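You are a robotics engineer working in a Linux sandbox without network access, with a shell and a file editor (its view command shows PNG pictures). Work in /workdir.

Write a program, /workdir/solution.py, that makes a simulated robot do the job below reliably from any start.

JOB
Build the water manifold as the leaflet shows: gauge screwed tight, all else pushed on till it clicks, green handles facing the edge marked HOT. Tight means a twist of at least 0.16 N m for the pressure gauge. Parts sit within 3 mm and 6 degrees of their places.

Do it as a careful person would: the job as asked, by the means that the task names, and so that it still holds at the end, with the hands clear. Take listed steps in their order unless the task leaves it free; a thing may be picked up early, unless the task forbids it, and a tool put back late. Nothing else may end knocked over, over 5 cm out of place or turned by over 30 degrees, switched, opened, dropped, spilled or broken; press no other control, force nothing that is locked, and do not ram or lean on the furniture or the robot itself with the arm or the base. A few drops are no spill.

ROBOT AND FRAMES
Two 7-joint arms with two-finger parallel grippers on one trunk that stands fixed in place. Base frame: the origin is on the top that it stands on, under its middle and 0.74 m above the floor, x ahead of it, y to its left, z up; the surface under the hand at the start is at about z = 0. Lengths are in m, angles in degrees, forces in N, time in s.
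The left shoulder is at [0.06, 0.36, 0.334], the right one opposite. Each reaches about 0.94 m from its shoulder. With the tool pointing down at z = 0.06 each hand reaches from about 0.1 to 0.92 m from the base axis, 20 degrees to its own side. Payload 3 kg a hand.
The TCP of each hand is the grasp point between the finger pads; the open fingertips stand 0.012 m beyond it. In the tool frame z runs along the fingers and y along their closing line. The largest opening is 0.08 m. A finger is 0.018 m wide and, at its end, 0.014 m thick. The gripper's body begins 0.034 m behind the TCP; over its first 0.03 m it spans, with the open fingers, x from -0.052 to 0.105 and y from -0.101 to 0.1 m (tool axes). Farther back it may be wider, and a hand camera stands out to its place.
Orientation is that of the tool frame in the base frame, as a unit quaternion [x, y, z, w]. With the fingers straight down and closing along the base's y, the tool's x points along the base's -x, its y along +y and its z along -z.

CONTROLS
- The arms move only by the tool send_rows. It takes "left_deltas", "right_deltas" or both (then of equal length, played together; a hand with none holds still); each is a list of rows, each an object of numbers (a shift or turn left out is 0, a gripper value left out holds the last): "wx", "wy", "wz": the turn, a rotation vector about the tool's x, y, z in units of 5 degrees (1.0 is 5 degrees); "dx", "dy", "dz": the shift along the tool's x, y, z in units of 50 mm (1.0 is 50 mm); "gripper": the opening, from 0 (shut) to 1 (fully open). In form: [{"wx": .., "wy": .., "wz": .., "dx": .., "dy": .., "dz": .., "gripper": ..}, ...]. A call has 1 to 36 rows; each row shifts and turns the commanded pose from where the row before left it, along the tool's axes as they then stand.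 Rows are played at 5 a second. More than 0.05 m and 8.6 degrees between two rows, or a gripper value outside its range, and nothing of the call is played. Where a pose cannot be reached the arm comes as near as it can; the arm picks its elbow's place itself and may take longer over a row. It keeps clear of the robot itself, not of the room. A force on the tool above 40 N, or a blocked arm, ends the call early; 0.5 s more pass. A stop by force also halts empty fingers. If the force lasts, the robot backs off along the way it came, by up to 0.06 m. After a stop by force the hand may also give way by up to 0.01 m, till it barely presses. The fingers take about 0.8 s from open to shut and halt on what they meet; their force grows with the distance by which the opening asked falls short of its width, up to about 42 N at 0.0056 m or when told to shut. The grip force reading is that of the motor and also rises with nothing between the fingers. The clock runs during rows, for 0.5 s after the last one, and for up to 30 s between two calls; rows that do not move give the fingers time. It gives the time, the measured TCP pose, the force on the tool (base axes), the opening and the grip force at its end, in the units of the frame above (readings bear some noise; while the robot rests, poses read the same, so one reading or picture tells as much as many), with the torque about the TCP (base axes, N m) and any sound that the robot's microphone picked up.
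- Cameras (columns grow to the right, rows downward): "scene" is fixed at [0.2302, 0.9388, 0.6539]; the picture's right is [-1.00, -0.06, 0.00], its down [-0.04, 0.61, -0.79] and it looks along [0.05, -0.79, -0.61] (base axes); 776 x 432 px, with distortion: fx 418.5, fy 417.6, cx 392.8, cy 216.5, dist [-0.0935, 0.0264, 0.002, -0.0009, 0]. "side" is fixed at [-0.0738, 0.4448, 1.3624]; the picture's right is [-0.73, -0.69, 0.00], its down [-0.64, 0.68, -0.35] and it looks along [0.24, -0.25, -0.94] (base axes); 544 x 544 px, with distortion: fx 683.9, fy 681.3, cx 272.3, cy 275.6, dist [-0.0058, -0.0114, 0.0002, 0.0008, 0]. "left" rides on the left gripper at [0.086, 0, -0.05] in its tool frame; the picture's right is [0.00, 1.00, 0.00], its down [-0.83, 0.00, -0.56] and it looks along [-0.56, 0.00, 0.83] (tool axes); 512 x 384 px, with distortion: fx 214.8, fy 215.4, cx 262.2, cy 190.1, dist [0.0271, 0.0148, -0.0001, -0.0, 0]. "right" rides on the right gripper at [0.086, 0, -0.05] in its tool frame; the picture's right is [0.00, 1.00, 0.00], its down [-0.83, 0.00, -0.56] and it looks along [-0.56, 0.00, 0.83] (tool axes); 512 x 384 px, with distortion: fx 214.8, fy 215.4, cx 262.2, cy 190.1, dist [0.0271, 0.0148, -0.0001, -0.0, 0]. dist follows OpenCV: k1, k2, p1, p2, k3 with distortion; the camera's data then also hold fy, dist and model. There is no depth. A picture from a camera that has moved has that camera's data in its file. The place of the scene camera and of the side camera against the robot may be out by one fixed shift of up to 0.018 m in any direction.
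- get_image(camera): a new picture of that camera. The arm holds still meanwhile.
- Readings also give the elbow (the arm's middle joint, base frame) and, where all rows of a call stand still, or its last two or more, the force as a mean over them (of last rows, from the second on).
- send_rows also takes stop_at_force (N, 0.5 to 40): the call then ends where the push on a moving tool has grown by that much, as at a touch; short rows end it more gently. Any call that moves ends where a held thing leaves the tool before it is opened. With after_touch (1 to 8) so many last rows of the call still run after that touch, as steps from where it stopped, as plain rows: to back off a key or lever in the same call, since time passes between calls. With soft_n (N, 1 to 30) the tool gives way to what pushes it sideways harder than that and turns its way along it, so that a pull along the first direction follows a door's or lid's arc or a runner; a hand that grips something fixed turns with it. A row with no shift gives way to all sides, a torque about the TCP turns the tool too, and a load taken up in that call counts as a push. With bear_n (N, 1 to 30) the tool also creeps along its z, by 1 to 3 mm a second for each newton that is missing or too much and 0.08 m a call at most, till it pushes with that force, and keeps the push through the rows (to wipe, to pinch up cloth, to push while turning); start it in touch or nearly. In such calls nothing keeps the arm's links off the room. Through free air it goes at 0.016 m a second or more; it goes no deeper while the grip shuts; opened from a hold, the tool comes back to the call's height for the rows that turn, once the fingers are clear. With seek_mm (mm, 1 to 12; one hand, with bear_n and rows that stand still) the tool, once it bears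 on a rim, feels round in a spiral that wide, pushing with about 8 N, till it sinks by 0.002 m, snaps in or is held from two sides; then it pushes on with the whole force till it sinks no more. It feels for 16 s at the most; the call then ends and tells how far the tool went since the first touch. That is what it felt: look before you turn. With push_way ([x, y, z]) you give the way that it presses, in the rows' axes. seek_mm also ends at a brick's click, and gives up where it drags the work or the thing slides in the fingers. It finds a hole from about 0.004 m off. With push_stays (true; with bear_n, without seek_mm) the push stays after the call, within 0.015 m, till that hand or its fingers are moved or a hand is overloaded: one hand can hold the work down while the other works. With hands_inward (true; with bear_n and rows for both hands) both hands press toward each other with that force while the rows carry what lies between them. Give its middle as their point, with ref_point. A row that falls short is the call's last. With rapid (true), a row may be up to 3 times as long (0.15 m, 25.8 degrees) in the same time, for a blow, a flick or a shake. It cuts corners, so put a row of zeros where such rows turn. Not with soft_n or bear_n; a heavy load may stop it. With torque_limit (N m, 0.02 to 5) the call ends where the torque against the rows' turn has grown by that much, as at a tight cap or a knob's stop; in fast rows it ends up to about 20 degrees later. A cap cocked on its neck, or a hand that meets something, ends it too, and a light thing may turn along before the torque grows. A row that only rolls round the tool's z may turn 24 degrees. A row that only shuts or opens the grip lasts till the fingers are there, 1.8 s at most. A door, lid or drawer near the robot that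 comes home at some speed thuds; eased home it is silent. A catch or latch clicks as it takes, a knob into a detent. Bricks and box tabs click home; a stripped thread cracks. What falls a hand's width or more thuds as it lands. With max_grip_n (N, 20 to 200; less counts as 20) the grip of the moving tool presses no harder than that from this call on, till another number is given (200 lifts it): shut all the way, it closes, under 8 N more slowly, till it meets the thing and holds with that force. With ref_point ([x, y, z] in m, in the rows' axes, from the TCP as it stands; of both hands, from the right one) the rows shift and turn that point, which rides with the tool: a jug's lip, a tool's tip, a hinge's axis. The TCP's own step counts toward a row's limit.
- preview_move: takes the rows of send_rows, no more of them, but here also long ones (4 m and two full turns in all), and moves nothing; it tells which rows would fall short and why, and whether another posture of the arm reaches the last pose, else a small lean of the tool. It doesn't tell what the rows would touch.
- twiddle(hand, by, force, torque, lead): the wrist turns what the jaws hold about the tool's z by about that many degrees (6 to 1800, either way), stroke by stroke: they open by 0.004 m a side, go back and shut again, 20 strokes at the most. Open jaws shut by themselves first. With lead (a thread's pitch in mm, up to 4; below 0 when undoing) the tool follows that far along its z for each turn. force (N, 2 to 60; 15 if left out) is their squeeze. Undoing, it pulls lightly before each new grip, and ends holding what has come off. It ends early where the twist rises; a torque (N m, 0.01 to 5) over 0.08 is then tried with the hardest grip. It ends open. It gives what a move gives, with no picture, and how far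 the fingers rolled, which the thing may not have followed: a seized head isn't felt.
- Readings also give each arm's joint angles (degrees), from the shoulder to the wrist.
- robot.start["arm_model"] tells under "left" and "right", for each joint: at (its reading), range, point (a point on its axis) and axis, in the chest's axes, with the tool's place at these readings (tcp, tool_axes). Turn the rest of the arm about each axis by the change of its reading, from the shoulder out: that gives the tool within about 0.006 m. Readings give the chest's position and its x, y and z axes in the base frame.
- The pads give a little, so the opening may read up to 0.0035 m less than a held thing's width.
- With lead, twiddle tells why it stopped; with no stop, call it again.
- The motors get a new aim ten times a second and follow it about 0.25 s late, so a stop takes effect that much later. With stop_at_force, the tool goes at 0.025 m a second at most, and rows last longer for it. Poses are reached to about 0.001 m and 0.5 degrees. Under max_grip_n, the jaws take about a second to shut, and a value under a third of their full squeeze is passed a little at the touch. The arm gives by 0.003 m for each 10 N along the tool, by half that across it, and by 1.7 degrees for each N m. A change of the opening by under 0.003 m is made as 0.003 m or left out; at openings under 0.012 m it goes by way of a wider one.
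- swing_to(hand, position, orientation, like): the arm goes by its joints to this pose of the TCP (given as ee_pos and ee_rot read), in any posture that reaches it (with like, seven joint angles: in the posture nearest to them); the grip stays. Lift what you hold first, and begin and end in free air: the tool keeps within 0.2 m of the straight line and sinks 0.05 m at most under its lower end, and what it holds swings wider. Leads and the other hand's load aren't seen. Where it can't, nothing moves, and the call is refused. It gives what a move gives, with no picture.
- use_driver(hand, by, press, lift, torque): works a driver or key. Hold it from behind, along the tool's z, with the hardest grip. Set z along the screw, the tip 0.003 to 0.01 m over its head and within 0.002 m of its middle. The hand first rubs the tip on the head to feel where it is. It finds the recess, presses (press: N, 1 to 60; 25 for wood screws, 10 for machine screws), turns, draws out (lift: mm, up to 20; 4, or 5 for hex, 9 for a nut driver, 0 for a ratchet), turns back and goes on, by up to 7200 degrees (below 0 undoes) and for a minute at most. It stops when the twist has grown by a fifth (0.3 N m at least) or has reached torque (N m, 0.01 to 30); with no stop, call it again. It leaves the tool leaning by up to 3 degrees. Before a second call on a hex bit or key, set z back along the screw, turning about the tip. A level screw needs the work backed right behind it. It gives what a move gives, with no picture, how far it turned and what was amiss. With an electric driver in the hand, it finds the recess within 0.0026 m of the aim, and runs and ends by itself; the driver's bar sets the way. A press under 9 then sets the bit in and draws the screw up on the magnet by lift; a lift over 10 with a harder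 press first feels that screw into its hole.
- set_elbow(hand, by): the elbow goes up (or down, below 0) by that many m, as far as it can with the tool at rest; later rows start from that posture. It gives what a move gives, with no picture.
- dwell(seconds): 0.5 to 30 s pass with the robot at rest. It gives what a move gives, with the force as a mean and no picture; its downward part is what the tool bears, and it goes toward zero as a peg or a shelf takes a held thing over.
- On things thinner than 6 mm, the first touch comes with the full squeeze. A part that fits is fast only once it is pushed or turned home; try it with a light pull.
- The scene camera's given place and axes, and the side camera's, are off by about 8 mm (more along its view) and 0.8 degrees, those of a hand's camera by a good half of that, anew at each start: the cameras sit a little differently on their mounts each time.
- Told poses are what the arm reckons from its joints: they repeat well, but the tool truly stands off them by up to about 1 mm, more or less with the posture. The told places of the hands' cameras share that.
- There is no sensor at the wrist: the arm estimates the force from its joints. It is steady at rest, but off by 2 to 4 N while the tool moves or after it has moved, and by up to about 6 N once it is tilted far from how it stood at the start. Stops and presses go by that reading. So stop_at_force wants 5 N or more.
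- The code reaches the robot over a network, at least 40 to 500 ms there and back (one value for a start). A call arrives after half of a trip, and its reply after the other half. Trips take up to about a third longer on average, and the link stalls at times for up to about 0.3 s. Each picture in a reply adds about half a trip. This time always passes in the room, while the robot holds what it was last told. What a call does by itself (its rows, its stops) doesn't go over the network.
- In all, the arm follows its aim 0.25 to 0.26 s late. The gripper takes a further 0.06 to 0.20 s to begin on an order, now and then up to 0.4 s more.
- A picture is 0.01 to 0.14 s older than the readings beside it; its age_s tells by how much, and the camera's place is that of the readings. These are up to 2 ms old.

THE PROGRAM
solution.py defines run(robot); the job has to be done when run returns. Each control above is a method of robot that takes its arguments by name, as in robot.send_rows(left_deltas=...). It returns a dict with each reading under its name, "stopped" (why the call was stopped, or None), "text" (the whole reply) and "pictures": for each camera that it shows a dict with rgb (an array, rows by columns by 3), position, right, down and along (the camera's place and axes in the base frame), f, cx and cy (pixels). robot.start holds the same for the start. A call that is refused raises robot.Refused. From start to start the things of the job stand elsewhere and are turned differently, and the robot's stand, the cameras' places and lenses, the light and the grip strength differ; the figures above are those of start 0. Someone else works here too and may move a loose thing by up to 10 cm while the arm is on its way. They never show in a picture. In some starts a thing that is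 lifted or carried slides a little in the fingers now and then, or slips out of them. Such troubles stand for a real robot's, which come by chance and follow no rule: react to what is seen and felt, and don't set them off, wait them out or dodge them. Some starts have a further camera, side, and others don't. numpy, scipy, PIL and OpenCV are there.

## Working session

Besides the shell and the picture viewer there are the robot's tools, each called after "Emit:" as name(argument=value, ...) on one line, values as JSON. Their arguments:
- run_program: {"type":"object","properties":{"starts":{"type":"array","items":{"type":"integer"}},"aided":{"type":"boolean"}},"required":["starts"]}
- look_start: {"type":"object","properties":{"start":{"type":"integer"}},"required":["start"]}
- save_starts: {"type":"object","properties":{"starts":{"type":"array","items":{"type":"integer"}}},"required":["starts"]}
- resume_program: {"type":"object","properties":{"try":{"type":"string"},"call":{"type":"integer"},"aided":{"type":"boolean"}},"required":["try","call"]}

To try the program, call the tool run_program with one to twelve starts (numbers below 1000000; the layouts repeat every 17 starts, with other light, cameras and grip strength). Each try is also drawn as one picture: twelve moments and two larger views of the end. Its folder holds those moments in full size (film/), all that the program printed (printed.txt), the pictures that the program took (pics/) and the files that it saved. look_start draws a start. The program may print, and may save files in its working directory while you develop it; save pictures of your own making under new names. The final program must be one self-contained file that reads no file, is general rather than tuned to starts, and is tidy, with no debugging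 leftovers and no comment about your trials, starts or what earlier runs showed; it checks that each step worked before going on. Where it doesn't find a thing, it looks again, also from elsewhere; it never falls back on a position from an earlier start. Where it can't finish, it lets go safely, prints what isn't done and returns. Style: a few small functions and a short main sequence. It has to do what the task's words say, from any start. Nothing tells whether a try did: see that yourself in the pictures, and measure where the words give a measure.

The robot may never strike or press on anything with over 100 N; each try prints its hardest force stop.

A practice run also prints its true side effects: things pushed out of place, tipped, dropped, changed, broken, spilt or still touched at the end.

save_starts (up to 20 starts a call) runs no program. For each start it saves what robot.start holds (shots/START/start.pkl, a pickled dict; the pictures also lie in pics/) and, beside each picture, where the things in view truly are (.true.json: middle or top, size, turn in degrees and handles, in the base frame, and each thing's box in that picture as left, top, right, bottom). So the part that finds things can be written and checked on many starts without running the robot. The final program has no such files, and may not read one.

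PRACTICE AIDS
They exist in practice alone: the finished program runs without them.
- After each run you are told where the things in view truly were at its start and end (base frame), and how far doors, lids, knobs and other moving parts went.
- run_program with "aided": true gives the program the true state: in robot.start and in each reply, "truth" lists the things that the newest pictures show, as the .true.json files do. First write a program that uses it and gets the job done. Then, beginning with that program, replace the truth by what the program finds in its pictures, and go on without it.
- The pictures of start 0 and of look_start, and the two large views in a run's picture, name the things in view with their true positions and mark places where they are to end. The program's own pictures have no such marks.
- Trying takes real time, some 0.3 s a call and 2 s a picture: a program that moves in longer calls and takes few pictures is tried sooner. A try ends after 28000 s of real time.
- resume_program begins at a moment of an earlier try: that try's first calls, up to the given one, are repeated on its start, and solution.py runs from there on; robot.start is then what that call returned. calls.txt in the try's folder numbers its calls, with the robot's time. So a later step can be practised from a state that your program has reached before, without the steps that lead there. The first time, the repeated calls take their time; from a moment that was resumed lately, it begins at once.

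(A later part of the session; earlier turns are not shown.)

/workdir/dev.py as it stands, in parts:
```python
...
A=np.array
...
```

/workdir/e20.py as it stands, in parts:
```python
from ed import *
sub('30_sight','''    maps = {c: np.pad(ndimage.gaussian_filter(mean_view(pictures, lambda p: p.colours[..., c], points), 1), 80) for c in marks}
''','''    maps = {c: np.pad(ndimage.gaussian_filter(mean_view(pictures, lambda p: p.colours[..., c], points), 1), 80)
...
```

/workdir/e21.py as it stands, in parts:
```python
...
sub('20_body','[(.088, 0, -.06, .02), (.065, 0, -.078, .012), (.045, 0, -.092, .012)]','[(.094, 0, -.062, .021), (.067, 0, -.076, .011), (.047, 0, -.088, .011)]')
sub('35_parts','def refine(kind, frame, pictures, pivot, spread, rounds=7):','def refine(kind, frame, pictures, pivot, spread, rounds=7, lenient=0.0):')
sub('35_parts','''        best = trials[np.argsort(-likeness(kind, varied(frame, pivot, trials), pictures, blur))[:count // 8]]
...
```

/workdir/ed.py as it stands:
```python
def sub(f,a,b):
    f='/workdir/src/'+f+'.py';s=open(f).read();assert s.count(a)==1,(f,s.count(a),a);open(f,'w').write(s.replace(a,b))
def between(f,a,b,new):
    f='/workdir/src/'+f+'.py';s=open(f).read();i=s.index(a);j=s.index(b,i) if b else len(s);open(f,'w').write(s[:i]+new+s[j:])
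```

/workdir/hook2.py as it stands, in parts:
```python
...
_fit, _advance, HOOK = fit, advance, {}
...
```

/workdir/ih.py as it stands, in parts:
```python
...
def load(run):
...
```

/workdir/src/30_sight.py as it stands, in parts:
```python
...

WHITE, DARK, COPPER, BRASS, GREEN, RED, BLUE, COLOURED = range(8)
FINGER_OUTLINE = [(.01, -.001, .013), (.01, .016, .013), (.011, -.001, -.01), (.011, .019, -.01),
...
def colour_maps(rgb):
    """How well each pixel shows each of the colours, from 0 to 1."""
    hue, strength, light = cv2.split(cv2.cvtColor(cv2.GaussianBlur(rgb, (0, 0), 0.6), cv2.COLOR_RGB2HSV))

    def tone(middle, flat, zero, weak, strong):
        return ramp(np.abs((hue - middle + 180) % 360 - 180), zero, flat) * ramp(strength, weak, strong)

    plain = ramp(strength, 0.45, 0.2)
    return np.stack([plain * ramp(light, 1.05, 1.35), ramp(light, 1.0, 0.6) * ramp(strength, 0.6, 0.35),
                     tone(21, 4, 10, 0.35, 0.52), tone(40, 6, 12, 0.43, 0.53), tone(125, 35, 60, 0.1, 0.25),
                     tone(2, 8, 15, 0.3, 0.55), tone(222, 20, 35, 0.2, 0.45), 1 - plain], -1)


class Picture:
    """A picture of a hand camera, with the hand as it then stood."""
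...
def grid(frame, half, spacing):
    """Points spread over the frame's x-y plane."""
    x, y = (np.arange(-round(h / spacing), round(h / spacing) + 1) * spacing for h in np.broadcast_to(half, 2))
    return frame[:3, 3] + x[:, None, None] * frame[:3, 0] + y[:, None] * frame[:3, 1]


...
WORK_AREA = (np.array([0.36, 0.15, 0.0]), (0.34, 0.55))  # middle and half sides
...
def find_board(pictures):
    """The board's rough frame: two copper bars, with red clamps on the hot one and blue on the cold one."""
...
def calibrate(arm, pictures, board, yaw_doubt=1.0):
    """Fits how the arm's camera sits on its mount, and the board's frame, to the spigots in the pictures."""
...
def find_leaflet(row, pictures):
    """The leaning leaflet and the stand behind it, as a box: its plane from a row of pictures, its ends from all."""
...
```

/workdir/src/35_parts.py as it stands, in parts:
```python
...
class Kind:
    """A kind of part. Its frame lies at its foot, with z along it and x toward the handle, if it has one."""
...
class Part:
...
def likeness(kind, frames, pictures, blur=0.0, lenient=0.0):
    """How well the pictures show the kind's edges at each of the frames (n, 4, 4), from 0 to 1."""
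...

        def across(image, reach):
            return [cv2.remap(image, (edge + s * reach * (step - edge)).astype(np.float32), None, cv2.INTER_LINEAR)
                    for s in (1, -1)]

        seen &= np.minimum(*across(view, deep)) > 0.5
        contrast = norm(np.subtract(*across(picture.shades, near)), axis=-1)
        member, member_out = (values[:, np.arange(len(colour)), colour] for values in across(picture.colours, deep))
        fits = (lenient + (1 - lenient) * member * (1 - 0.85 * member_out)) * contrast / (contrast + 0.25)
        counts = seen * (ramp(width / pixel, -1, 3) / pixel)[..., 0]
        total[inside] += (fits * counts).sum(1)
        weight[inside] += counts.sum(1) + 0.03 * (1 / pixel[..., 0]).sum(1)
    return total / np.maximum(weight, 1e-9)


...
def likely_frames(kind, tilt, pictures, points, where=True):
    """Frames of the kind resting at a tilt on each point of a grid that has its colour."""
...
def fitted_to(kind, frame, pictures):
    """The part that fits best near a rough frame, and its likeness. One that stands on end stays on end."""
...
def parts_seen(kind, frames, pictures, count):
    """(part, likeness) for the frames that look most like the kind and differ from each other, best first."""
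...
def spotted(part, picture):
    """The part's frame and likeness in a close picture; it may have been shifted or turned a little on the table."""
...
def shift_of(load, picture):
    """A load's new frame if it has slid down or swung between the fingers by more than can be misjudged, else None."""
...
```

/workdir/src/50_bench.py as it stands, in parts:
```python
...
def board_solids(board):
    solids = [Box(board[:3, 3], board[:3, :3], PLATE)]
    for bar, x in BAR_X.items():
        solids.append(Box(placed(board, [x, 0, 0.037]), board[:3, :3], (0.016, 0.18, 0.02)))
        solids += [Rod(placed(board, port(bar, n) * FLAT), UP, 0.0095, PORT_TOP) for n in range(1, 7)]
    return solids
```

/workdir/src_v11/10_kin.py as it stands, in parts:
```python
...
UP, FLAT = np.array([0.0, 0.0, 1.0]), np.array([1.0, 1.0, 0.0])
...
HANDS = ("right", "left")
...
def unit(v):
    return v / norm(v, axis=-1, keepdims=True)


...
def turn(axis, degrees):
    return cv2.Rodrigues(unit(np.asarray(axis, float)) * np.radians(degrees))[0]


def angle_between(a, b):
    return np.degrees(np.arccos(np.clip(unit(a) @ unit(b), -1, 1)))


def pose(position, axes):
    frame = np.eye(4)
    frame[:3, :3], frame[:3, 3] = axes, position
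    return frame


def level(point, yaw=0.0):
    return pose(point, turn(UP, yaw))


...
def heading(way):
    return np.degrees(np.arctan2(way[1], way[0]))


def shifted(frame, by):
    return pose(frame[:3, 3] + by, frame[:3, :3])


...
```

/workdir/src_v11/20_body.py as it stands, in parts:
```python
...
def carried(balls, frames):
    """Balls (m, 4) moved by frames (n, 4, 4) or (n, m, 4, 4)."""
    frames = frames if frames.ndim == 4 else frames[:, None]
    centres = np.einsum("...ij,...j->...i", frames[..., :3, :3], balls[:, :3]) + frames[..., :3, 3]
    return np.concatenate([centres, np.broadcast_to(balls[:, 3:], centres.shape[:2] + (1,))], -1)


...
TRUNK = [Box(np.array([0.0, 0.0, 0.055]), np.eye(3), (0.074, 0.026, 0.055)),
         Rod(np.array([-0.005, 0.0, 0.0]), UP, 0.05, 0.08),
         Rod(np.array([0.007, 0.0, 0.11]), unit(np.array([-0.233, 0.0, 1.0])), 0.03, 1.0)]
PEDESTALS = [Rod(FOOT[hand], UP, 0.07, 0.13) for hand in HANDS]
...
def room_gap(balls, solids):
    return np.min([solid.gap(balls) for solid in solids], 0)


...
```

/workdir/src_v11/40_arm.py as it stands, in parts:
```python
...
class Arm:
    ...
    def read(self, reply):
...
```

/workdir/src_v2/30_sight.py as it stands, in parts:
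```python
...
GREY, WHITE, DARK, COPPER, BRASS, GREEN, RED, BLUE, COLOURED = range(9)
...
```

```bash
cd /workdir; for s in 7 2 9; do echo "== $s"; python - $s <<'E'
import sys,re
L=open(f'runs/052_start{sys.argv[1]}/log.txt').read().split('\n');n=0;last=''
for i,l in enumerate(L):
    if m:=re.match(r'(\d+) pic (\d+)',l): last=m[2]
    if l.startswith('## found') and not L[i-1].startswith('## found'):
        if float(l.split()[3])>.17: print(last,l[:75])
    elif re.match(r'## (HOOK|TROUBLE|hover|put down|fit|stick|followed)',l): print(last,l[:100])
E
done
```

```text
== 7
19 ## hover gauge 0.562 [ 0.37  -0.194  0.008] | est [ 370.  -193.6    8. ] 90.0
20 ## HOOK gauge [-0.032 -0.186  0.125]
20 ## TROUBLE dropped on purpose 
26 ## found gauge 0.196 mid [371.2 -40.3  14.9] axis [ 0.  0. -1.] x [-1.  0. 
38 ## found gauge 0.188 mid [371.1 -40.4  14.9] axis [ 0.  0. -1.] x [-1.  0. 
47 ## found gauge 0.247 mid [371.9 -41.7  14.9] axis [ 0.  0. -1.] x [-1.  0. 
48 ## hover gauge 0.169 [ 0.372 -0.042  0.051] | est [372.4 -43.8  51.4] 270.0 true ed valve [392. -69.
48 ## TROUBLE the gauge slipped out of the left hand 
54 ## found gauge 0.202 mid [446.4 116.9  36.4] axis [0. 0. 1.] x [1. 0. 0.]
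66 ## found gauge 0.393 mid [443.9 109.8  31.1] axis [0.1  0.61 0.78] x [ 0.38
66 ## TROUBLE the gauge is not where it was 
75 ## found gauge 0.251 mid [446.  117.5  36.4] axis [0. 0. 1.] x [1. 0. 0.]
75 ## TROUBLE the gauge is not where it was 
84 ## found gauge 0.269 mid [438.6 107.   26.3] axis [0.53 0.61 0.59] x [ 0.46
84 ## TROUBLE the gauge is not where it was 
90 ## found gauge 0.577 mid [446.5 110.6  34.9] axis [-0.05  0.57  0.82] x [-0
93 ## found valve 0.393 mid [398.2 -65.2  30. ] axis [0. 0. 1.] x [-0.92 -0.39
93 ## TROUBLE the gauge is not where it was 
102 ## found gauge 0.312 mid [441.5 107.9  26.3] axis [0.39 0.71 0.59] x [ 0.46
102 ## TROUBLE the gauge is not where it was 
108 ## found gauge 0.248 mid [446.1 117.3  36.4] axis [0. 0. 1.] x [1. 0. 0.]
108 ## TROUBLE the gauge is not where it was 
== 2
19 ## hover gauge 0.562 [ 0.37  -0.196  0.008] | est [ 371.6 -195.3    8. ] 90.0
20 ## HOOK gauge [-0.024 -0.163  0.125]
20 ## TROUBLE dropped on purpose 
26 ## found gauge 0.306 mid [314.9 -12.2  38.5] axis [ 0.91 -0.41 -0.05] x [-0
27 ## hover gauge 0.324 [0.282 0.003 0.04 ] | est [281.6  -0.6  40.3] 246.7 true ed valve [292. -49.  3
28 ## put down [ 0.493 -0.168  0.025] 90.0
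46 ## found gauge 0.235 mid [ 510.6 -210.9   25. ] axis [ 0.06 -1.   -0.  ] x 
76 ## found gauge 0.171 mid [364.4 -96.2  61.5] axis [-0.79  0.61  0.07] x [-0
79 ## found gauge 0.235 mid [ 510.8 -211.3   25. ] axis [ 0.07 -1.    0.  ] x 
100 ## found gauge 0.179 mid [306.8 494.   32.3] axis [ 0.01  0.98 -0.21] x [-0
118 ## TROUBLE one gauge is nowhere to be seen 
127 ## found gauge 0.219 mid [ 511.6 -210.7   25. ] axis [ 0.1  -0.99  0.  ] x 
133 ## found gauge 0.232 mid [ 511.1 -210.9   25. ] axis [ 0.07 -1.   -0.  ] x 
160 ## found gauge 0.3 mid [371.2  19.2  81. ] axis [ 0.15 -0.91 -0.39] x [-0.0
161 ## hover gauge 0.154 [0.366 0.052 0.095] | est [360.2  61.1  95.1] 192.5
161 ## TROUBLE the gauge is not where it was 
167 ## found gauge 0.24 mid [ 511.1 -210.9   25. ] axis [ 0.08 -1.    0.  ] x [
176 ## found gauge 0.24 mid [ 510.1 -210.7   25. ] axis [ 0.04 -1.   -0.  ] x [
185 ## found gauge 0.171 mid [394.7 -27.9  61.4] axis [0.11 0.99 0.03] x [ 0.01
194 ## found gauge 0.176 mid [298.  -13.4  58.6] axis [ 0.    1.   -0.08] x [-0
203 ## found gauge 0.233 mid [ 510.4 -211.3   25. ] axis [ 0.06 -1.    0.  ] x 
236 ## TROUBLE one gauge is nowhere to be seen 
242 ## found gauge 0.211 mid [ 513.  -209.2   25. ] axis [ 0.11 -0.99  0.  ] x 
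251 ## found gauge 0.231 mid [ 510.7 -211.5   25. ] axis [ 0.06 -1.    0.  ] x 
281 ## found gauge 0.171 mid [387.  -84.4  62.5] axis [-0.07  0.99  0.11] x [-0
284 ## found gauge 0.231 mid [ 510.8 -210.9   25. ] axis [ 0.07 -1.   -0.  ] x 
308 ## found gauge 0.189 mid [294.  484.7  26.6] axis [-0.65  0.71 -0.28] x [ 0
326 ## TROUBLE one gauge is nowhere to be seen 
332 ## found gauge 0.218 mid [ 512.7 -209.1   25. ] axis [ 0.11 -0.99 -0.  ] x 
344 ## found gauge 0.228 mid [ 511.2 -211.    25. ] axis [ 0.08 -1.    0.  ] x 
368 ## found gauge 0.289 mid [371.1  17.5  80. ] axis [ 0.16 -0.91 -0.38] x [-0
369 ## hover gauge 0.144 [0.365 0.051 0.094] | est [361.   60.3  93.9] 187.4
369 ## TROUBLE the gauge is not where it was 
375 ## found gauge 0.246 mid [ 509.4 -211.7   25. ] axis [ 0.02 -1.    0.  ] x 
376 ## hover gauge 0.192 [ 0.509 -0.175  0.025] | est [ 510.5 -175.6   25. ] 268.7
377 ## put down [ 0.372 -0.195  0.008] 0.114
379 ## followed [ 0.372 -0.195  0.008] 0.72 | est [ 368.6 -197.     8. ] 90.0
380 ## hover gauge 0.58 [ 0.369 -0.197  0.008] | est [ 370.  -196.6    8. ] 90.0
380 ## fit left gauge on cold port 6
== 9
18 ## hover gauge 0.568 [ 0.369 -0.195  0.008] | est [ 369.4 -195.5    8. ] 90.0
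19 ## HOOK gauge [ 0.06  -0.149  0.125]
19 ## TROUBLE dropped on purpose 
25 ## found gauge 0.279 mid [528.7  14.2  10. ] axis [ 0.  0. -1.] x [-1.  0. 
26 ## hover gauge 0.262 [0.529 0.014 0.046] | est [527.9  14.5  46.4] 270.0
27 ## put down [ 0.501 -0.177  0.038] 108.0
39 ## found gauge 0.227 mid [ 512.4 -207.    25. ] axis [-0.11 -0.99  0.  ] x 
75 ## found gauge 0.237 mid [ 512.3 -206.6   25. ] axis [-0.13 -0.99  0.  ] x 
111 ## TROUBLE one gauge is nowhere to be seen 
126 ## found gauge 0.227 mid [ 512.5 -206.8   25. ] axis [-0.12 -0.99  0.  ] x 
159 ## found gauge 0.23 mid [ 512.4 -206.7   25. ] axis [-0.12 -0.99  0.  ] x [
165 ## found gauge 0.172 mid [ 194.6 -200.1   21.7] axis [-0.98  0.04  0.22] x 
201 ## TROUBLE one gauge is nowhere to be seen 
207 ## found gauge 0.171 mid [ 274.2 -157.5   61.9] axis [-0.21 -0.97  0.1 ] x 
216 ## found gauge 0.223 mid [ 512.4 -206.6   25. ] axis [-0.12 -0.99  0.  ] x 
219 ## found gauge 0.257 mid [266.5  26.   86.1] axis [ 0.47 -0.77 -0.44] x [-0
220 ## hover gauge 0.065 [0.25  0.054 0.102] | est [249.2  49.6 102.2] 229.2
220 ## TROUBLE the gauge is not where it was 
235 ## found gauge 0.23 mid [ 512.2 -206.9   25. ] axis [-0.12 -0.99  0.  ] x [
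238 ## found gauge 0.258 mid [267.1  24.8  85. ] axis [ 0.47 -0.76 -0.45] x [-0
239 ## hover gauge 0.051 [0.25  0.052 0.102] | est [245.6  55.6 101.5] 226.1
239 ## TROUBLE the gauge is not where it was 
254 ## found gauge 0.231 mid [ 512.5 -206.9   25. ] axis [-0.12 -0.99  0.  ] x 
281 ## found gauge 0.226 mid [382.   32.   84.6] axis [ 0.74 -0.08  0.67] x [ 0
290 ## found gauge 0.228 mid [ 512.3 -207.    25. ] axis [-0.12 -0.99 -0.  ] x 
296 ## found gauge 0.172 mid [ 194.7 -200.8   25. ] axis [-1.    0.05  0.  ] x 
320 ## found gauge 0.178 mid [273.6 450.1  29.1] axis [-0.92  0.38 -0.09] x [ 0
323 ## found gauge 0.222 mid [381.5 431.5  41.3] axis [ 0.3  -0.59 -0.75] x [-0
335 ## TROUBLE one gauge is nowhere to be seen 
344 ## found gauge 0.346 mid [ 512.2 -207.3   25. ] axis [-0.12 -0.99  0.  ] x 
345 ## hover gauge 0.134 [ 0.517 -0.171  0.025] | est [ 516.2 -171.5   25. ] 84.1
346 ## put down [ 0.37  -0.195  0.008] 0.302
348 ## followed [ 0.37  -0.195  0.008] 0.705 | est [ 369.2 -195.8    8. ] 90.0
349 ## hover gauge 0.566 [ 0.369 -0.196  0.008] | est [ 368.8 -196.8    8. ] 90.0
349 ## fit left gauge on cold port 6
```

```bash
cd /workdir && for s in 11 14 16; do echo "== $s"; python - $s <<'E'
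import sys,re
L=open(f'runs/052_start{sys.argv[1]}/log.txt').read().split('\n');n=0;last=''
for i,l in enumerate(L):
    if m:=re.match(r'(\d+) pic (\d+)',l): last=m[2]
    if l.startswith('## found') and not L[i-1].startswith('## found'):
        if float(l.split()[3])>.2: print(last,l[:75])
    elif re.match(r'## (HOOK|TROUBLE|hover|put down|fit|stick|followed)',l): print(last,l[:100])
E
done; for s in 7 2 9 11; do grep -c pic runs/052_start$s/log.txt; tail -1 runs/052_start$s/log.txt; done
```

```text
== 11
19 ## hover gauge 0.577 [ 0.37  -0.195  0.008] | est [ 370.6 -195.2    8. ] 90.0
20 ## HOOK gauge [-0.07  -0.138  0.125]
20 ## TROUBLE dropped on purpose 
101 ## TROUBLE one gauge is nowhere to be seen 
175 ## TROUBLE one gauge is nowhere to be seen 
217 ## found gauge 0.305 mid [378.2  23.   86.6] axis [ 0.07 -0.94 -0.35] x [-0
218 ## hover gauge 0.082 [0.376 0.057 0.099] | est [365.3  59.3  99.2] 196.0
218 ## TROUBLE the gauge is not where it was 
302 ## TROUBLE one gauge is nowhere to be seen 
377 ## TROUBLE one gauge is nowhere to be seen 
455 ## TROUBLE one gauge is nowhere to be seen 
545 ## TROUBLE one gauge is nowhere to be seen 
== 14
18 ## hover gauge 0.572 [ 0.369 -0.194  0.008] | est [ 369.9 -194.8    8. ] 90.0
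19 ## HOOK gauge [-0.034 -0.12   0.125]
19 ## TROUBLE dropped on purpose 
25 ## found gauge 0.451 mid [316.7  67.3  42.8] axis [ 0.8  -0.12  0.58] x [ 0
26 ## hover gauge 0.388 [0.287 0.072 0.022] | est [286.8  69.   21.6] 76.4
27 ## put down [ 0.37  -0.195  0.008] 0.082
28 ## followed [ 0.37  -0.195  0.008] 0.698 | est [ 367.4 -192.4    8. ] 90.0
29 ## hover gauge 0.575 [ 0.367 -0.192  0.008] | est [ 368.7 -193.4    8. ] 90.0
29 ## fit left gauge on cold port 6
== 16
18 ## hover gauge 0.568 [ 0.371 -0.195  0.008] | est [ 370.6 -195.3    8. ] 90.0
19 ## HOOK gauge [ 0.033 -0.106  0.125]
19 ## TROUBLE dropped on purpose 
34 ## found gauge 0.286 mid [190.8 358.8  40. ] axis [ 0.99  0.03 -0.15] x [-0
34 ## stick left red stub
35 ## hover red stub 0.281 [0.341 0.58  0.   ] | est [341.  580.4   0. ] 90.0 true ipe stub [340. 580. 
38 ## followed [0.155 0.328 0.046] 0.365 | est [159.8 345.6  25. ] 178.5 true end stop [169. 353.  15.]
38 ## TROUBLE the hand cannot bring the red stub where it should go 
39 ## put down [0.341 0.58  0.   ] 0.043
40 ## followed [0.341 0.58  0.   ] 0.298 | est [340.7 578.9   0. ] 90.0 true ipe stub [340. 580.  50.] 
40 ## TROUBLE the gauge is not where it was 
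46 ## found gauge 0.3 mid [306.8 113.2  41.5] axis [-0.08 -0.84  0.54] x [-0.1
47 ## hover gauge 0.251 [0.31  0.144 0.022] | est [309.9 143.7  21.7] -12.7
47 ## TROUBLE the gauge slipped out of the left hand 
53 ## found gauge 0.504 mid [454.2 159.   26.3] axis [0.15 0.8  0.59] x [ 0.3 
54 ## hover gauge 0.505 [0.449 0.13  0.005] | est [447.8 130.9   4.9] 148.6
55 ## put down [0.497 0.514 0.025] 90.0
61 ## found gauge 0.383 mid [524.  510.5  25. ] axis [0.99 0.17 0.  ] x [ 0. -
62 ## hover gauge 0.342 [0.488 0.504 0.025] | est [487.8 504.2  25. ] 9.7
63 ## put down [ 0.371 -0.195  0.008] 0.157
64 ## followed [ 0.371 -0.195  0.008] 0.459 | est [ 371.4 -195.3    8. ] 90.0
65 ## hover gauge 0.57 [ 0.371 -0.195  0.008] | est [ 371.6 -195.6    8. ] 90.0
65 ## fit left gauge on cold port 6
108
cpu 687
383
cpu 2572
352
cpu 2116
545
cpu 3967
```

```bash
cd /workdir && cp -r src src_v12 && python - <<'E'
from ed import *
sub('30_sight','WHITE, DARK, COPPER, BRASS, GREEN, RED, BLUE, COLOURED = range(8)','WHITE, DARK, COPPER, BRASS, GREEN, RED, BLUE, COLOURED, GREY = range(9)')
sub('30_sight','tone(222, 20, 35, 0.2, 0.45), 1 - plain], -1)','tone(222, 20, 35, 0.2, 0.45), 1 - plain, plain], -1)')
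sub('35_parts','''        fits = (lenient + (1 - lenient) * member * (1 - 0.85 * member_out)) * contrast / (contrast + 0.25)
''','''        stands_out = member * (1 - 0.85 * member_out * (colour != GREY))  # grey things lie on a grey table
        fits = (lenient + (1 - lenient) * stands_out) * contrast / (contrast + 0.25)
''')
E
cat > gd.py <<'E'
from dev import *
import re,sys
def note(*a,**k):pass
TRUE={'051_start7':[(407.8,-367.9),(483,-231.6)],'052_start7':[(371.5,-41),(445,111)],'052_start2':[(314.9,-12.2),(511,-211)],'052_start9':[(528.7,14.2),(512.3,-207)],'052_start11':[],'052_start14':[(316.7,67.3)],'052_start16':[(190.8,358.8),(306.8,113.2),(454.2,159),(524,510.5)]}
def groups(run,limit=None):
    d='runs/'+run;F=[f for f in sorted(glob.glob(d+'/pics/*t.png'),key=lambda f:int(f.split('/')[-1].split('_')[0])) if '/000_' not in f]
    MOUNT=pose([.0864,0,-.0505],np.transpose([[0,1,0],[-.827,0,-.562],[-.562,0,.827]]))
    arms={h:types.SimpleNamespace(hand=h,mount_error=np.zeros(6),casts=[],opening=.08,tool=None,load=None) for h in HANDS}
    def pic(k):
        f=F[k-1];j=json.load(open(f[:-4]+'.json'));j['rgb']=cv2.imread(f)[:,:,::-1];a=arms[f[:-4].split('_')[-1]]
        a.tool=pose(j['position'],np.transpose([j['right'],j['down'],j['along']]))@np.linalg.inv(MOUNT);a.opening=.066
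        p=Picture(j,a);p.name=f;return p
    P=[pic(k) for k in range(1,18)];R=[p for p in P if p.arm.hand=='right'][:7];Lf=[p for p in P if p.arm.hand=='left'][:4]
    b=calibrate(arms['right'],R,find_board(R[:3]));calibrate(arms['left'],Lf,b,.002)
    L=open(d+'/log.txt').read().split('\n');cur=[];G=[];H=[];last=0
    for i,l in enumerate(L):
        if m:=re.match(r'(\d+) pic (\d+)',l):cur.append(int(m[2]));last=int(m[2])
        if l.startswith('## rough'):cur=[]
        if m:=re.match(r'## found gauge ([\d.]+) mid \[(.*?)\] axis \[(.*?)\]',l):
            if not L[i-1].startswith('## found') and len(cur)>1 and cur[-1]<=len(F):
                mid=A(m[2].split(),float);ok=any(norm(mid[:2]-t)<12 for t in TRUE[run]);G.append((list(cur),float(m[1]),mid/1e3,unit(A(m[3].split(),float)),ok))
    return pic,G,b,P
def frame_of(mid,ax):
    R=turn(UP,heading(ax))@turn([0,1,0],angle_between(ax,UP));return pose(mid-.03645*R[:,2],R)
def K(side,dial,back=None): return Kind("gauge",[(.006,0,BRASS),(.006,.011,BRASS),(.0083,.011,BRASS),(.0083,.0235,BRASS),(.0083,.0265,None),(.025,.0265,back),(.025,.0464,side),(.023,.0464,None),(0,.0464,dial)],(.025,.0265,.0464,WHITE),(0.038,),tilts=(0,54,90,180),stands_at=.008)
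V=[K(DARK,WHITE),K(GREY,WHITE),K(GREY,GREY)]
if __name__=='__main__':
  for run in sys.argv[1:]:
    pic,G,b,P=groups(run);seen=[]
    G=[g for g in G if g[4]][:5]+sorted([g for g in G if not g[4]],key=lambda g:-g[1])[:7]
    for ks,s,mid,ax,ok in G:
        ps=[pic(k) for k in ks];o=[]
        for k in V:
            part,sc=fitted_to(k,frame_of(mid,ax),ps);o.append(sc)
        print(run[2:],ks[0],'TRUE ' if ok else 'false',(mid*1e3).round(),round(angle_between(ax,UP)),s,A(o),flush=True)
E
(timeout 170 python gd.py 051_start7 052_start7 052_start2 > o1.txt 2>&1 &  timeout 170 python gd.py 052_start9 052_start16 052_start11 > o2.txt 2>&1; wait); cat o1.txt o2.txt
```

```text
1_start7 35 TRUE  [ 408. -368.   10.] 180 0.301 [0.288 0.406 0.406]
1_start7 46 TRUE  [ 483. -232.   24.] 90 0.266 [0.283 0.399 0.487]
1_start7 53 TRUE  [ 483. -232.   24.] 90 0.268 [0.281 0.4   0.489]
1_start7 60 TRUE  [ 483. -232.   25.] 90 0.264 [0.279 0.4   0.487]
1_start7 70 TRUE  [ 482. -232.   25.] 90 0.255 [0.278 0.395 0.482]
1_start7 43 false [ 262. -101.   64.] 78 0.181 [0.165 0.211 0.217]
1_start7 67 false [283. -96.  87.] 46 0.149 [0.142 0.216 0.257]
1_start7 26 false [320. -23.  25.] 90 0.147 [0.106 0.134 0.16 ]
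2_start7 24 TRUE  [371. -40.  15.] 180 0.196 [0.196 0.277 0.277]
2_start7 36 TRUE  [371. -40.  15.] 180 0.188 [0.187 0.257 0.257]
2_start7 45 TRUE  [372. -42.  15.] 180 0.247 [0.247 0.326 0.326]
2_start7 52 TRUE  [446. 117.  36.] 0 0.202 [0.195 0.283 0.361]
2_start7 64 TRUE  [444. 110.  31.] 38 0.393 [0.562 0.632 0.632]
2_start7 97 false [399. -34.  64.] 87 0.145 [0.139 0.161 0.161]
2_start7 70 false [285. -87.  65.] 114 0.128 [0.136 0.154 0.154]
2_start7 39 false [419.  39.  44.] 49 0.116 [0.117 0.098 0.133]
2_start7 27 false [362.  29.  90.] 119 0.085 [0.122 0.13  0.13 ]
2_start2 24 TRUE  [315. -12.  38.] 93 0.306 [0.378 0.45  0.453]
2_start2 44 TRUE  [ 511. -211.   25.] 90 0.235 [0.24  0.357 0.478]
2_start2 77 TRUE  [ 511. -211.   25.] 90 0.235 [0.243 0.354 0.45 ]
2_start2 125 TRUE  [ 512. -211.   25.] 90 0.219 [0.232 0.353 0.469]
2_start2 131 TRUE  [ 511. -211.   25.] 90 0.232 [0.235 0.359 0.482]
2_start2 158 false [371.  19.  81.] 113 0.3 [0.308 0.307 0.307]
2_start2 366 false [371.  18.  80.] 112 0.289 [0.306 0.291 0.291]
2_start2 306 false [294. 485.  27.] 106 0.189 [0.22  0.291 0.291]
2_start2 98 false [307. 494.  32.] 102 0.179 [0.201 0.28  0.265]
2_start2 192 false [298. -13.  59.] 95 0.176 [0.193 0.205 0.248]
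2_start2 74 false [364. -96.  62.] 86 0.171 [0.172 0.238 0.237]
2_start2 183 false [395. -28.  61.] 88 0.171 [0.175 0.204 0.238]
2_start9 23 TRUE  [529.  14.  10.] 180 0.279 [0.28  0.406 0.406]
2_start9 37 TRUE  [ 512. -207.   25.] 90 0.227 [0.227 0.333 0.415]
2_start9 73 TRUE  [ 512. -207.   25.] 90 0.237 [0.237 0.334 0.429]
2_start9 124 TRUE  [ 512. -207.   25.] 90 0.227 [0.228 0.323 0.42 ]
2_start9 157 TRUE  [ 512. -207.   25.] 90 0.23 [0.23  0.341 0.421]
2_start9 236 false [267.  25.  85.] 117 0.258 [0.307 0.308 0.308]
2_start9 217 false [266.  26.  86.] 116 0.257 [0.312 0.311 0.311]
2_start9 279 false [382.  32.  85.] 48 0.226 [0.213 0.304 0.308]
2_start9 321 false [382. 432.  41.] 139 0.222 [0.225 0.246 0.246]
2_start9 318 false [274. 450.  29.] 95 0.178 [0.19 0.25 0.25]
2_start9 163 false [ 195. -200.   22.] 77 0.172 [0.194 0.224 0.224]
2_start9 294 false [ 195. -201.   25.] 90 0.172 [0.175 0.19  0.19 ]
2_start16 32 TRUE  [191. 359.  40.] 99 0.286 [0.35  0.374 0.374]
2_start16 44 TRUE  [307. 113.  42.] 57 0.3 [0.3   0.31  0.485]
2_start16 51 TRUE  [454. 159.  26.] 54 0.504 [0.504 0.585 0.611]
2_start16 59 TRUE  [524. 510.  25.] 90 0.383 [0.384 0.47  0.495]
2_start16 26 false [ 396. -106.   70.] 180 0.111 [0.111 0.165 0.165]
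2_start11 215 false [378.  23.  87.] 110 0.305 [0.335 0.338 0.338]
2_start11 81 false [388.  50.  88.] 91 0.178 [0.146 0.203 0.203]
2_start11 252 false [274. -16.  59.] 92 0.171 [0.196 0.231 0.23 ]
2_start11 36 false [238.  15.  84.] 102 0.168 [0.168 0.191 0.191]
2_start11 57 false [269. -20.  59.] 93 0.167 [0.19  0.219 0.219]
2_start11 339 false [275. -15.  60.] 92 0.161 [0.16  0.198 0.194]
2_start11 348 false [ 265. -119.   65.] 122 0.158 [0.137 0.185 0.185]
```

```bash
cd /workdir && python - <<'E'
from ed import *
sub('30_sight','1 - plain, plain], -1)','1 - plain, 2 * plain - 1], -1)')
s=open('gd.py').read().replace("V=[K(DARK,WHITE),K(GREY,WHITE),K(GREY,GREY)]","V=[K(GREY,GREY)]")
open('gd.py','w').write(s)
E
cat > gh.py <<'E'
from gd import *
OLD=K(DARK,WHITE);NEW=V[0]
for run in sys.argv[1:]:
    pic,G,b,P=groups(run);L=open('runs/'+run+'/log.txt').read().split('\n')
    for i,l in enumerate(L):
        if m:=re.match(r'(\d+) pic (\d+)',l):last=int(m[2])
        if m:=re.match(r'## hover gauge ([\d.]+) \[(.*?)\]',l):
            foot=A(m[2].split(),float)
            if abs(foot[2]-.008)<1e-4: fr=level(foot)
            else:
                g=max((g for g in G if g[0][-1]<last),key=lambda g:g[0][-1]);fr=frame_of(g[2],g[3])
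            p=pic(last);o=[]
            for k in(OLD,NEW):
                f,s=spotted(Part(k,fr),p);o+=[round(s,3),(f[:3,3]*1e3).round(1)]
            away=likeness(NEW,A([shifted(fr,A(d)) for d in([.06,0,0],[0,-.06,0],[-.04,-.04,0])]),[p],.0015)
            print(run[2:],last,'tilt',round(Part(NEW,fr).tilt),*o,'absent',away,flush=True)
E
(timeout 170 python gd.py 051_start7 052_start7 052_start2 > o1.txt 2>&1; python gh.py 051_start7 052_start7 052_start2 >>o1.txt 2>&1) &  (timeout 170 python gd.py 052_start9 052_start16 052_start11 > o2.txt 2>&1;python gh.py 052_start9 052_start16 052_start11 052_start14 >>o2.txt 2>&1); wait; cat o1.txt o2.txt
```

```text
1_start7 35 TRUE  [ 408. -368.   10.] 180 0.301 [0.406]
1_start7 46 TRUE  [ 483. -232.   24.] 90 0.266 [0.487]
1_start7 53 TRUE  [ 483. -232.   24.] 90 0.268 [0.489]
1_start7 60 TRUE  [ 483. -232.   25.] 90 0.264 [0.487]
1_start7 70 TRUE  [ 482. -232.   25.] 90 0.255 [0.482]
1_start7 43 false [ 262. -101.   64.] 78 0.181 [0.18]
1_start7 67 false [283. -96.  87.] 46 0.149 [0.183]
1_start7 26 false [320. -23.  25.] 90 0.147 [0.147]
2_start7 24 TRUE  [371. -40.  15.] 180 0.196 [0.255]
2_start7 36 TRUE  [371. -40.  15.] 180 0.188 [0.223]
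2_start7 45 TRUE  [372. -42.  15.] 180 0.247 [0.319]
2_start7 52 TRUE  [446. 117.  36.] 0 0.202 [0.339]
2_start7 64 TRUE  [444. 110.  31.] 38 0.393 [0.594]
2_start7 97 false [399. -34.  64.] 87 0.145 [0.115]
2_start7 70 false [285. -87.  65.] 114 0.128 [0.135]
2_start7 39 false [419.  39.  44.] 49 0.116 [0.06]
2_start7 27 false [362.  29.  90.] 119 0.085 [0.101]
2_start2 24 TRUE  [315. -12.  38.] 93 0.306 [0.42]
2_start2 44 TRUE  [ 511. -211.   25.] 90 0.235 [0.478]
2_start2 77 TRUE  [ 511. -211.   25.] 90 0.235 [0.451]
2_start2 125 TRUE  [ 512. -211.   25.] 90 0.219 [0.469]
2_start2 131 TRUE  [ 511. -211.   25.] 90 0.232 [0.482]
2_start2 158 false [371.  19.  81.] 113 0.3 [0.307]
2_start2 366 false [371.  18.  80.] 112 0.289 [0.291]
2_start2 306 false [294. 485.  27.] 106 0.189 [0.287]
2_start2 98 false [307. 494.  32.] 102 0.179 [0.257]
2_start2 192 false [298. -13.  59.] 95 0.176 [0.183]
2_start2 74 false [364. -96.  62.] 86 0.171 [0.217]
2_start2 183 false [395. -28.  61.] 88 0.171 [0.183]
1_start7 19 tilt 0 0.561 [ 370.2 -193.9    8. ] 0.515 [ 370.3 -193.8    8. ] absent [ 0.076  0.123 -0.022]
1_start7 38 tilt 180 0.463 [ 406.9 -368.1   46.4] 0.463 [ 406.9 -368.1   46.4] absent [0.   0.   0.08]
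1_start7 49 tilt 90 0.174 [ 516.  -218.9   23.9] 0.631 [ 519.5 -217.9   23.9] absent [0.092 0.057 0.155]
1_start7 56 tilt 90 0.171 [ 516.  -219.1   24. ] 0.626 [ 519.8 -217.9   24. ] absent [0.095 0.052 0.137]
1_start7 63 tilt 90 0.171 [ 513.9 -219.9   25. ] 0.646 [ 517.7 -218.1   25. ] absent [0.093 0.054 0.155]
1_start7 73 tilt 90 0.164 [ 513.9 -219.9   25. ] 0.645 [ 518.  -218.5   25. ] absent [0.101 0.055 0.153]
1_start7 80 tilt 90 0.171 [ 515.9 -219.3   24.1] 0.635 [ 519.6 -218.2   24.1] absent [0.098 0.052 0.146]
1_start7 87 tilt 90 0.172 [ 514.3 -219.6   25. ] 0.649 [ 518.3 -218.3   25. ] absent [0.097 0.053 0.146]
2_start7 19 tilt 0 0.562 [ 370.  -193.6    8. ] 0.524 [ 370.3 -193.5    8. ] absent [ 0.057  0.118 -0.051]
2_start7 48 tilt 180 0.171 [372.4 -43.8  51.4] 0.278 [372.3 -43.8  51.4] absent [ 0.162 -0.004  0.129]
2_start2 19 tilt 0 0.562 [ 371.6 -195.3    8. ] 0.514 [ 371.6 -195.2    8. ] absent [ 0.066  0.117 -0.002]
2_start2 27 tilt 93 0.325 [281.6  -0.6  40.3] 0.417 [281.3   0.   40.3] absent [-0.065  0.052  0.033]
2_start2 161 tilt 113 0.155 [360.2  61.1  95.2] 0.164 [360.2  61.1  95.2] absent [0.077 0.02  0.096]
2_start2 369 tilt 112 0.145 [360.9  60.3  93.9] 0.146 [361.2  60.4  93.9] absent [0.064 0.022 0.105]
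2_start2 376 tilt 90 0.19 [ 510.5 -175.7   25. ] 0.695 [ 508.9 -173.8   25. ] absent [0.09  0.127 0.127]
2_start2 380 tilt 0 0.58 [ 369.9 -196.6    8. ] 0.496 [ 369.9 -196.6    8. ] absent [ 0.07   0.112 -0.019]
2_start9 23 TRUE  [529.  14.  10.] 180 0.279 [0.406]
2_start9 37 TRUE  [ 512. -207.   25.] 90 0.227 [0.415]
2_start9 73 TRUE  [ 512. -207.   25.] 90 0.237 [0.431]
2_start9 124 TRUE  [ 512. -207.   25.] 90 0.227 [0.42]
2_start9 157 TRUE  [ 512. -207.   25.] 90 0.23 [0.424]
2_start9 236 false [267.  25.  85.] 117 0.258 [0.307]
2_start9 217 false [266.  26.  86.] 116 0.257 [0.312]
2_start9 279 false [382.  32.  85.] 48 0.226 [0.296]
2_start9 321 false [382. 432.  41.] 139 0.222 [0.257]
2_start9 318 false [274. 450.  29.] 95 0.178 [0.242]
2_start9 163 false [ 195. -200.   22.] 77 0.172 [0.216]
2_start9 294 false [ 195. -201.   25.] 90 0.172 [0.192]
2_start16 32 TRUE  [191. 359.  40.] 99 0.286 [0.311]
2_start16 44 TRUE  [307. 113.  42.] 57 0.3 [0.413]
2_start16 51 TRUE  [454. 159.  26.] 54 0.504 [0.586]
2_start16 59 TRUE  [524. 510.  25.] 90 0.383 [0.495]
2_start16 26 false [ 396. -106.   70.] 180 0.111 [0.113]
2_start11 215 false [378.  23.  87.] 110 0.305 [0.338]
2_start11 81 false [388.  50.  88.] 91 0.178 [0.182]
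2_start11 252 false [274. -16.  59.] 92 0.171 [0.179]
2_start11 36 false [238.  15.  84.] 102 0.168 [0.236]
2_start11 57 false [269. -20.  59.] 93 0.167 [0.156]
2_start11 339 false [275. -15.  60.] 92 0.161 [0.141]
2_start11 348 false [ 265. -119.   65.] 122 0.158 [0.172]
2_start9 18 tilt 0 0.569 [ 369.5 -195.5    8. ] 0.526 [ 369.8 -195.4    8. ] absent [ 0.073  0.152 -0.04 ]
2_start9 26 tilt 180 0.261 [527.9  14.5  46.4] 0.436 [527.9  14.5  46.4] absent [0.031 0.054 0.031]
2_start9 220 tilt 116 0.072 [249.2  49.9 102.1] 0.084 [250.4  49.4 102.1] absent [0.    0.056 0.   ]
2_start9 239 tilt 117 0.054 [245.5  56.9 101.4] 0.08 [246.5  54.  101.4] absent [0.055 0.094 0.03 ]
2_start9 345 tilt 90 0.134 [ 516.5 -171.4   25. ] 0.676 [ 517.3 -169.3   25. ] absent [0.052 0.118 0.102]
2_start9 349 tilt 0 0.566 [ 368.8 -196.8    8. ] 0.514 [ 369.  -196.5    8. ] absent [ 0.093  0.149 -0.04 ]
2_start16 18 tilt 0 0.568 [ 370.6 -195.2    8. ] 0.484 [ 371.  -195.1    8. ] absent [ 0.075  0.154 -0.072]
2_start16 47 tilt 57 0.256 [309.8 143.8  21.9] 0.289 [307.5 143.7  21.9] absent [-0.219 -0.114 -0.131]
2_start16 54 tilt 54 0.511 [447.3 130.9   4.9] 0.629 [447.9 130.9   4.9] absent [ 0.063  0.175 -0.151]
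2_start16 62 tilt 90 0.344 [487.8 504.   25. ] 0.448 [487.7 503.9  25. ] absent [0.012 0.021 0.056]
2_start16 65 tilt 0 0.57 [ 371.6 -195.6    8. ] 0.497 [ 372.3 -195.5    8. ] absent [ 0.066  0.157 -0.063]
2_start11 19 tilt 0 0.576 [ 370.5 -195.1    8. ] 0.516 [ 371.  -195.1    8. ] absent [ 0.085  0.162 -0.023]
2_start11 218 tilt 110 0.111 [362.9  60.   99.3] 0.186 [363.5  63.5  99.3] absent [ 0.044 -0.021  0.004]
2_start14 18 tilt 0 0.572 [ 370.  -194.8    8. ] 0.531 [ 370.6 -194.8    8. ] absent [ 0.107  0.103 -0.018]
2_start14 26 tilt 54 0.476 [287.   67.3  21.6] 0.498 [287.7  69.3  21.6] absent [-0.298 -0.143 -0.297]
2_start14 29 tilt 0 0.576 [ 368.8 -193.4    8. ] 0.542 [ 369.2 -193.3    8. ] absent [ 0.095  0.129 -0.046]
```

```bash
cd /workdir && cat > gs.py <<'E'
import gd
from gd import *
import dev
OLD=K(DARK,WHITE);NEW=V[0];OUT=[]
dev.note=lambda *a,**k:OUT.append(a[2:])
for run in sys.argv[1:]:
    TRUE.setdefault(run,[])
    pic,G,b,P=groups(run);L=open('runs/'+run+'/log.txt').read().split('\n');o=[]
    for i,l in enumerate(L):
        if m:=re.match(r'(\d+) pic (\d+)',l):last=int(m[2])
        if l.startswith('## shift gauge'):
            p=pic(last);p.opening=.048;OUT.clear()
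            for k in(OLD,NEW): shift_of(Part(k,pose([0,0,.038],turn([1,0,0],180))),p)
            o+=[l[15:],A(OUT)[:,[0,2]].ravel()];break
    for k in (OLD,NEW):
        pts=grid(level(WORK_AREA[0]+.008*UP),WORK_AREA[1],.003);fr=likely_frames(k,0,P[3:],pts)
        fr=fr[room_gap(carried(k.core,fr),board_solids(b)+TRUNK+PEDESTALS+[find_leaflet(P[:3],P)])>-.009]
        o.append([(round(s,2),*(p.foot[:2]*1e3).round(1).tolist()) for p,s in parts_seen(k,fr,P[3:],9)[:2]])
    print(run,*[str(x).replace('np.float64','') for x in o],flush=True)
E
R=$(ls runs | grep -E "^0(48|51|52)_" | tr '\n' ' '); echo $R; set -- $R; timeout 150 python gs.py ${@:1:9} > o1.txt 2>&1 & timeout 150 python gs.py ${@:10:9} > o2.txt 2>&1; wait; cat o1.txt o2.txt
```

```text
048_start1 048_start11 048_start14 048_start3 048_start6 048_start8 051_start0 051_start12 051_start13 051_start15 051_start4 051_start7 052_start11 052_start14 052_start16 052_start2 052_start7 052_start9
048_start1 -0.5 0.0 0.545 [-0.5    0.516 -0.5    0.593] [((0.56), 370.3, -195.2), ((0.24), 88.3, -257.7)] [((0.63), 370.3, -195.3), ((0.4), 69.3, -255.1)]
048_start11 -0.5 0.0 0.595 [0.5   0.572 0.5   0.625] [((0.52), 369.5, -195.0), ((0.26), 86.5, -254.0)] [((0.57), 370.4, -195.6), ((0.38), 67.7, -255.0)]
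048_start14 -1.5 0.0 0.611 [-0.5    0.587 -0.5    0.63 ] [((0.52), 369.1, -193.3), ((0.26), 85.9, -255.4)] [((0.57), 369.3, -194.3), ((0.4), 63.2, -256.4)]
048_start3 0.5 0.0 0.523 [-0.5    0.517 -0.5    0.643] [((0.56), 369.7, -194.5), ((0.25), 87.2, -257.8)] [((0.63), 369.6, -194.8), ((0.43), 63.8, -258.3)]
048_start6 -0.5 0.0 0.532 [-0.5    0.528 -0.5    0.635] [((0.5), 368.5, -195.0), ((0.26), 86.1, -256.0)] [((0.57), 368.5, -195.4), ((0.36), 88.4, -255.4)]
048_start8 0.5 0.0 0.482 [-3.5    0.402 -3.5    0.53 ] [((0.56), 370.0, -195.0), ((0.26), 86.7, -257.2)] [((0.63), 370.0, -195.4), ((0.38), 63.8, -257.8)]
051_start0 0.5 0.0 0.575 [0.5   0.523 0.5   0.608] [((0.51), 370.1, -195.1), ((0.25), 85.0, -258.5)] [((0.56), 369.8, -195.3), ((0.43), 63.6, -258.8)]
051_start12 -0.5 0.0 0.599 [0.5   0.575 0.5   0.64 ] [((0.54), 369.7, -193.9), ((0.23), 86.1, -255.7)] [((0.62), 370.1, -194.5), ((0.45), 68.1, -256.1)]
051_start15 -0.5 0.0 0.527 [0.5   0.465 0.5   0.582] [((0.57), 370.1, -195.0), ((0.24), 87.1, -255.2)] [((0.65), 369.9, -195.1), ((0.42), 64.2, -257.4)]
051_start4 -1.5 0.0 0.576 [-0.5    0.533 -0.5    0.626] [((0.56), 370.1, -194.0), ((0.25), 86.9, -256.6)] [((0.63), 370.0, -194.5), ((0.42), 68.0, -256.2)]
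051_start7 0.5 0.0 0.369 [11.5    0.164 10.5    0.301] [((0.55), 370.1, -194.3), ((0.25), 85.5, -256.1)] [((0.61), 370.4, -194.7), ((0.44), 64.0, -258.0)]
052_start11 0.5 0.0 0.549 [0.5   0.535 0.5   0.61 ] [((0.51), 369.8, -195.2), ((0.26), 89.4, -255.7)] [((0.56), 370.4, -195.8), ((0.4), 67.4, -255.4)]
052_start14 -0.5 0.0 0.512 [-0.5    0.511 -0.5    0.59 ] [((0.53), 369.2, -193.5), ((0.26), 87.4, -255.7)] [((0.59), 370.2, -193.9), ((0.42), 67.3, -256.0)]
052_start16 -0.5 0.0 0.476 [0.5   0.472 0.5   0.618] [((0.48), 371.0, -195.5), ((0.24), 85.8, -257.6)] [((0.58), 370.9, -195.6), ((0.42), 58.7, -264.9)]
052_start2 -0.5 0.0 0.504 [-0.5    0.537  0.5    0.603] [((0.58), 369.6, -195.6), ((0.26), 85.9, -256.2)] [((0.64), 369.7, -195.9), ((0.39), 63.0, -258.2)]
052_start7 -0.5 0.0 0.532 [0.5   0.529 0.5   0.637] [((0.55), 369.8, -194.4), ((0.25), 86.0, -256.6)] [((0.61), 369.8, -194.7), ((0.44), 63.4, -258.8)]
052_start9 0.5 0.0 0.549 [-0.5    0.537 -0.5    0.643] [((0.56), 369.0, -194.8), ((0.25), 83.6, -255.3)] [((0.62), 368.9, -195.1), ((0.4), 62.4, -257.3)]
```

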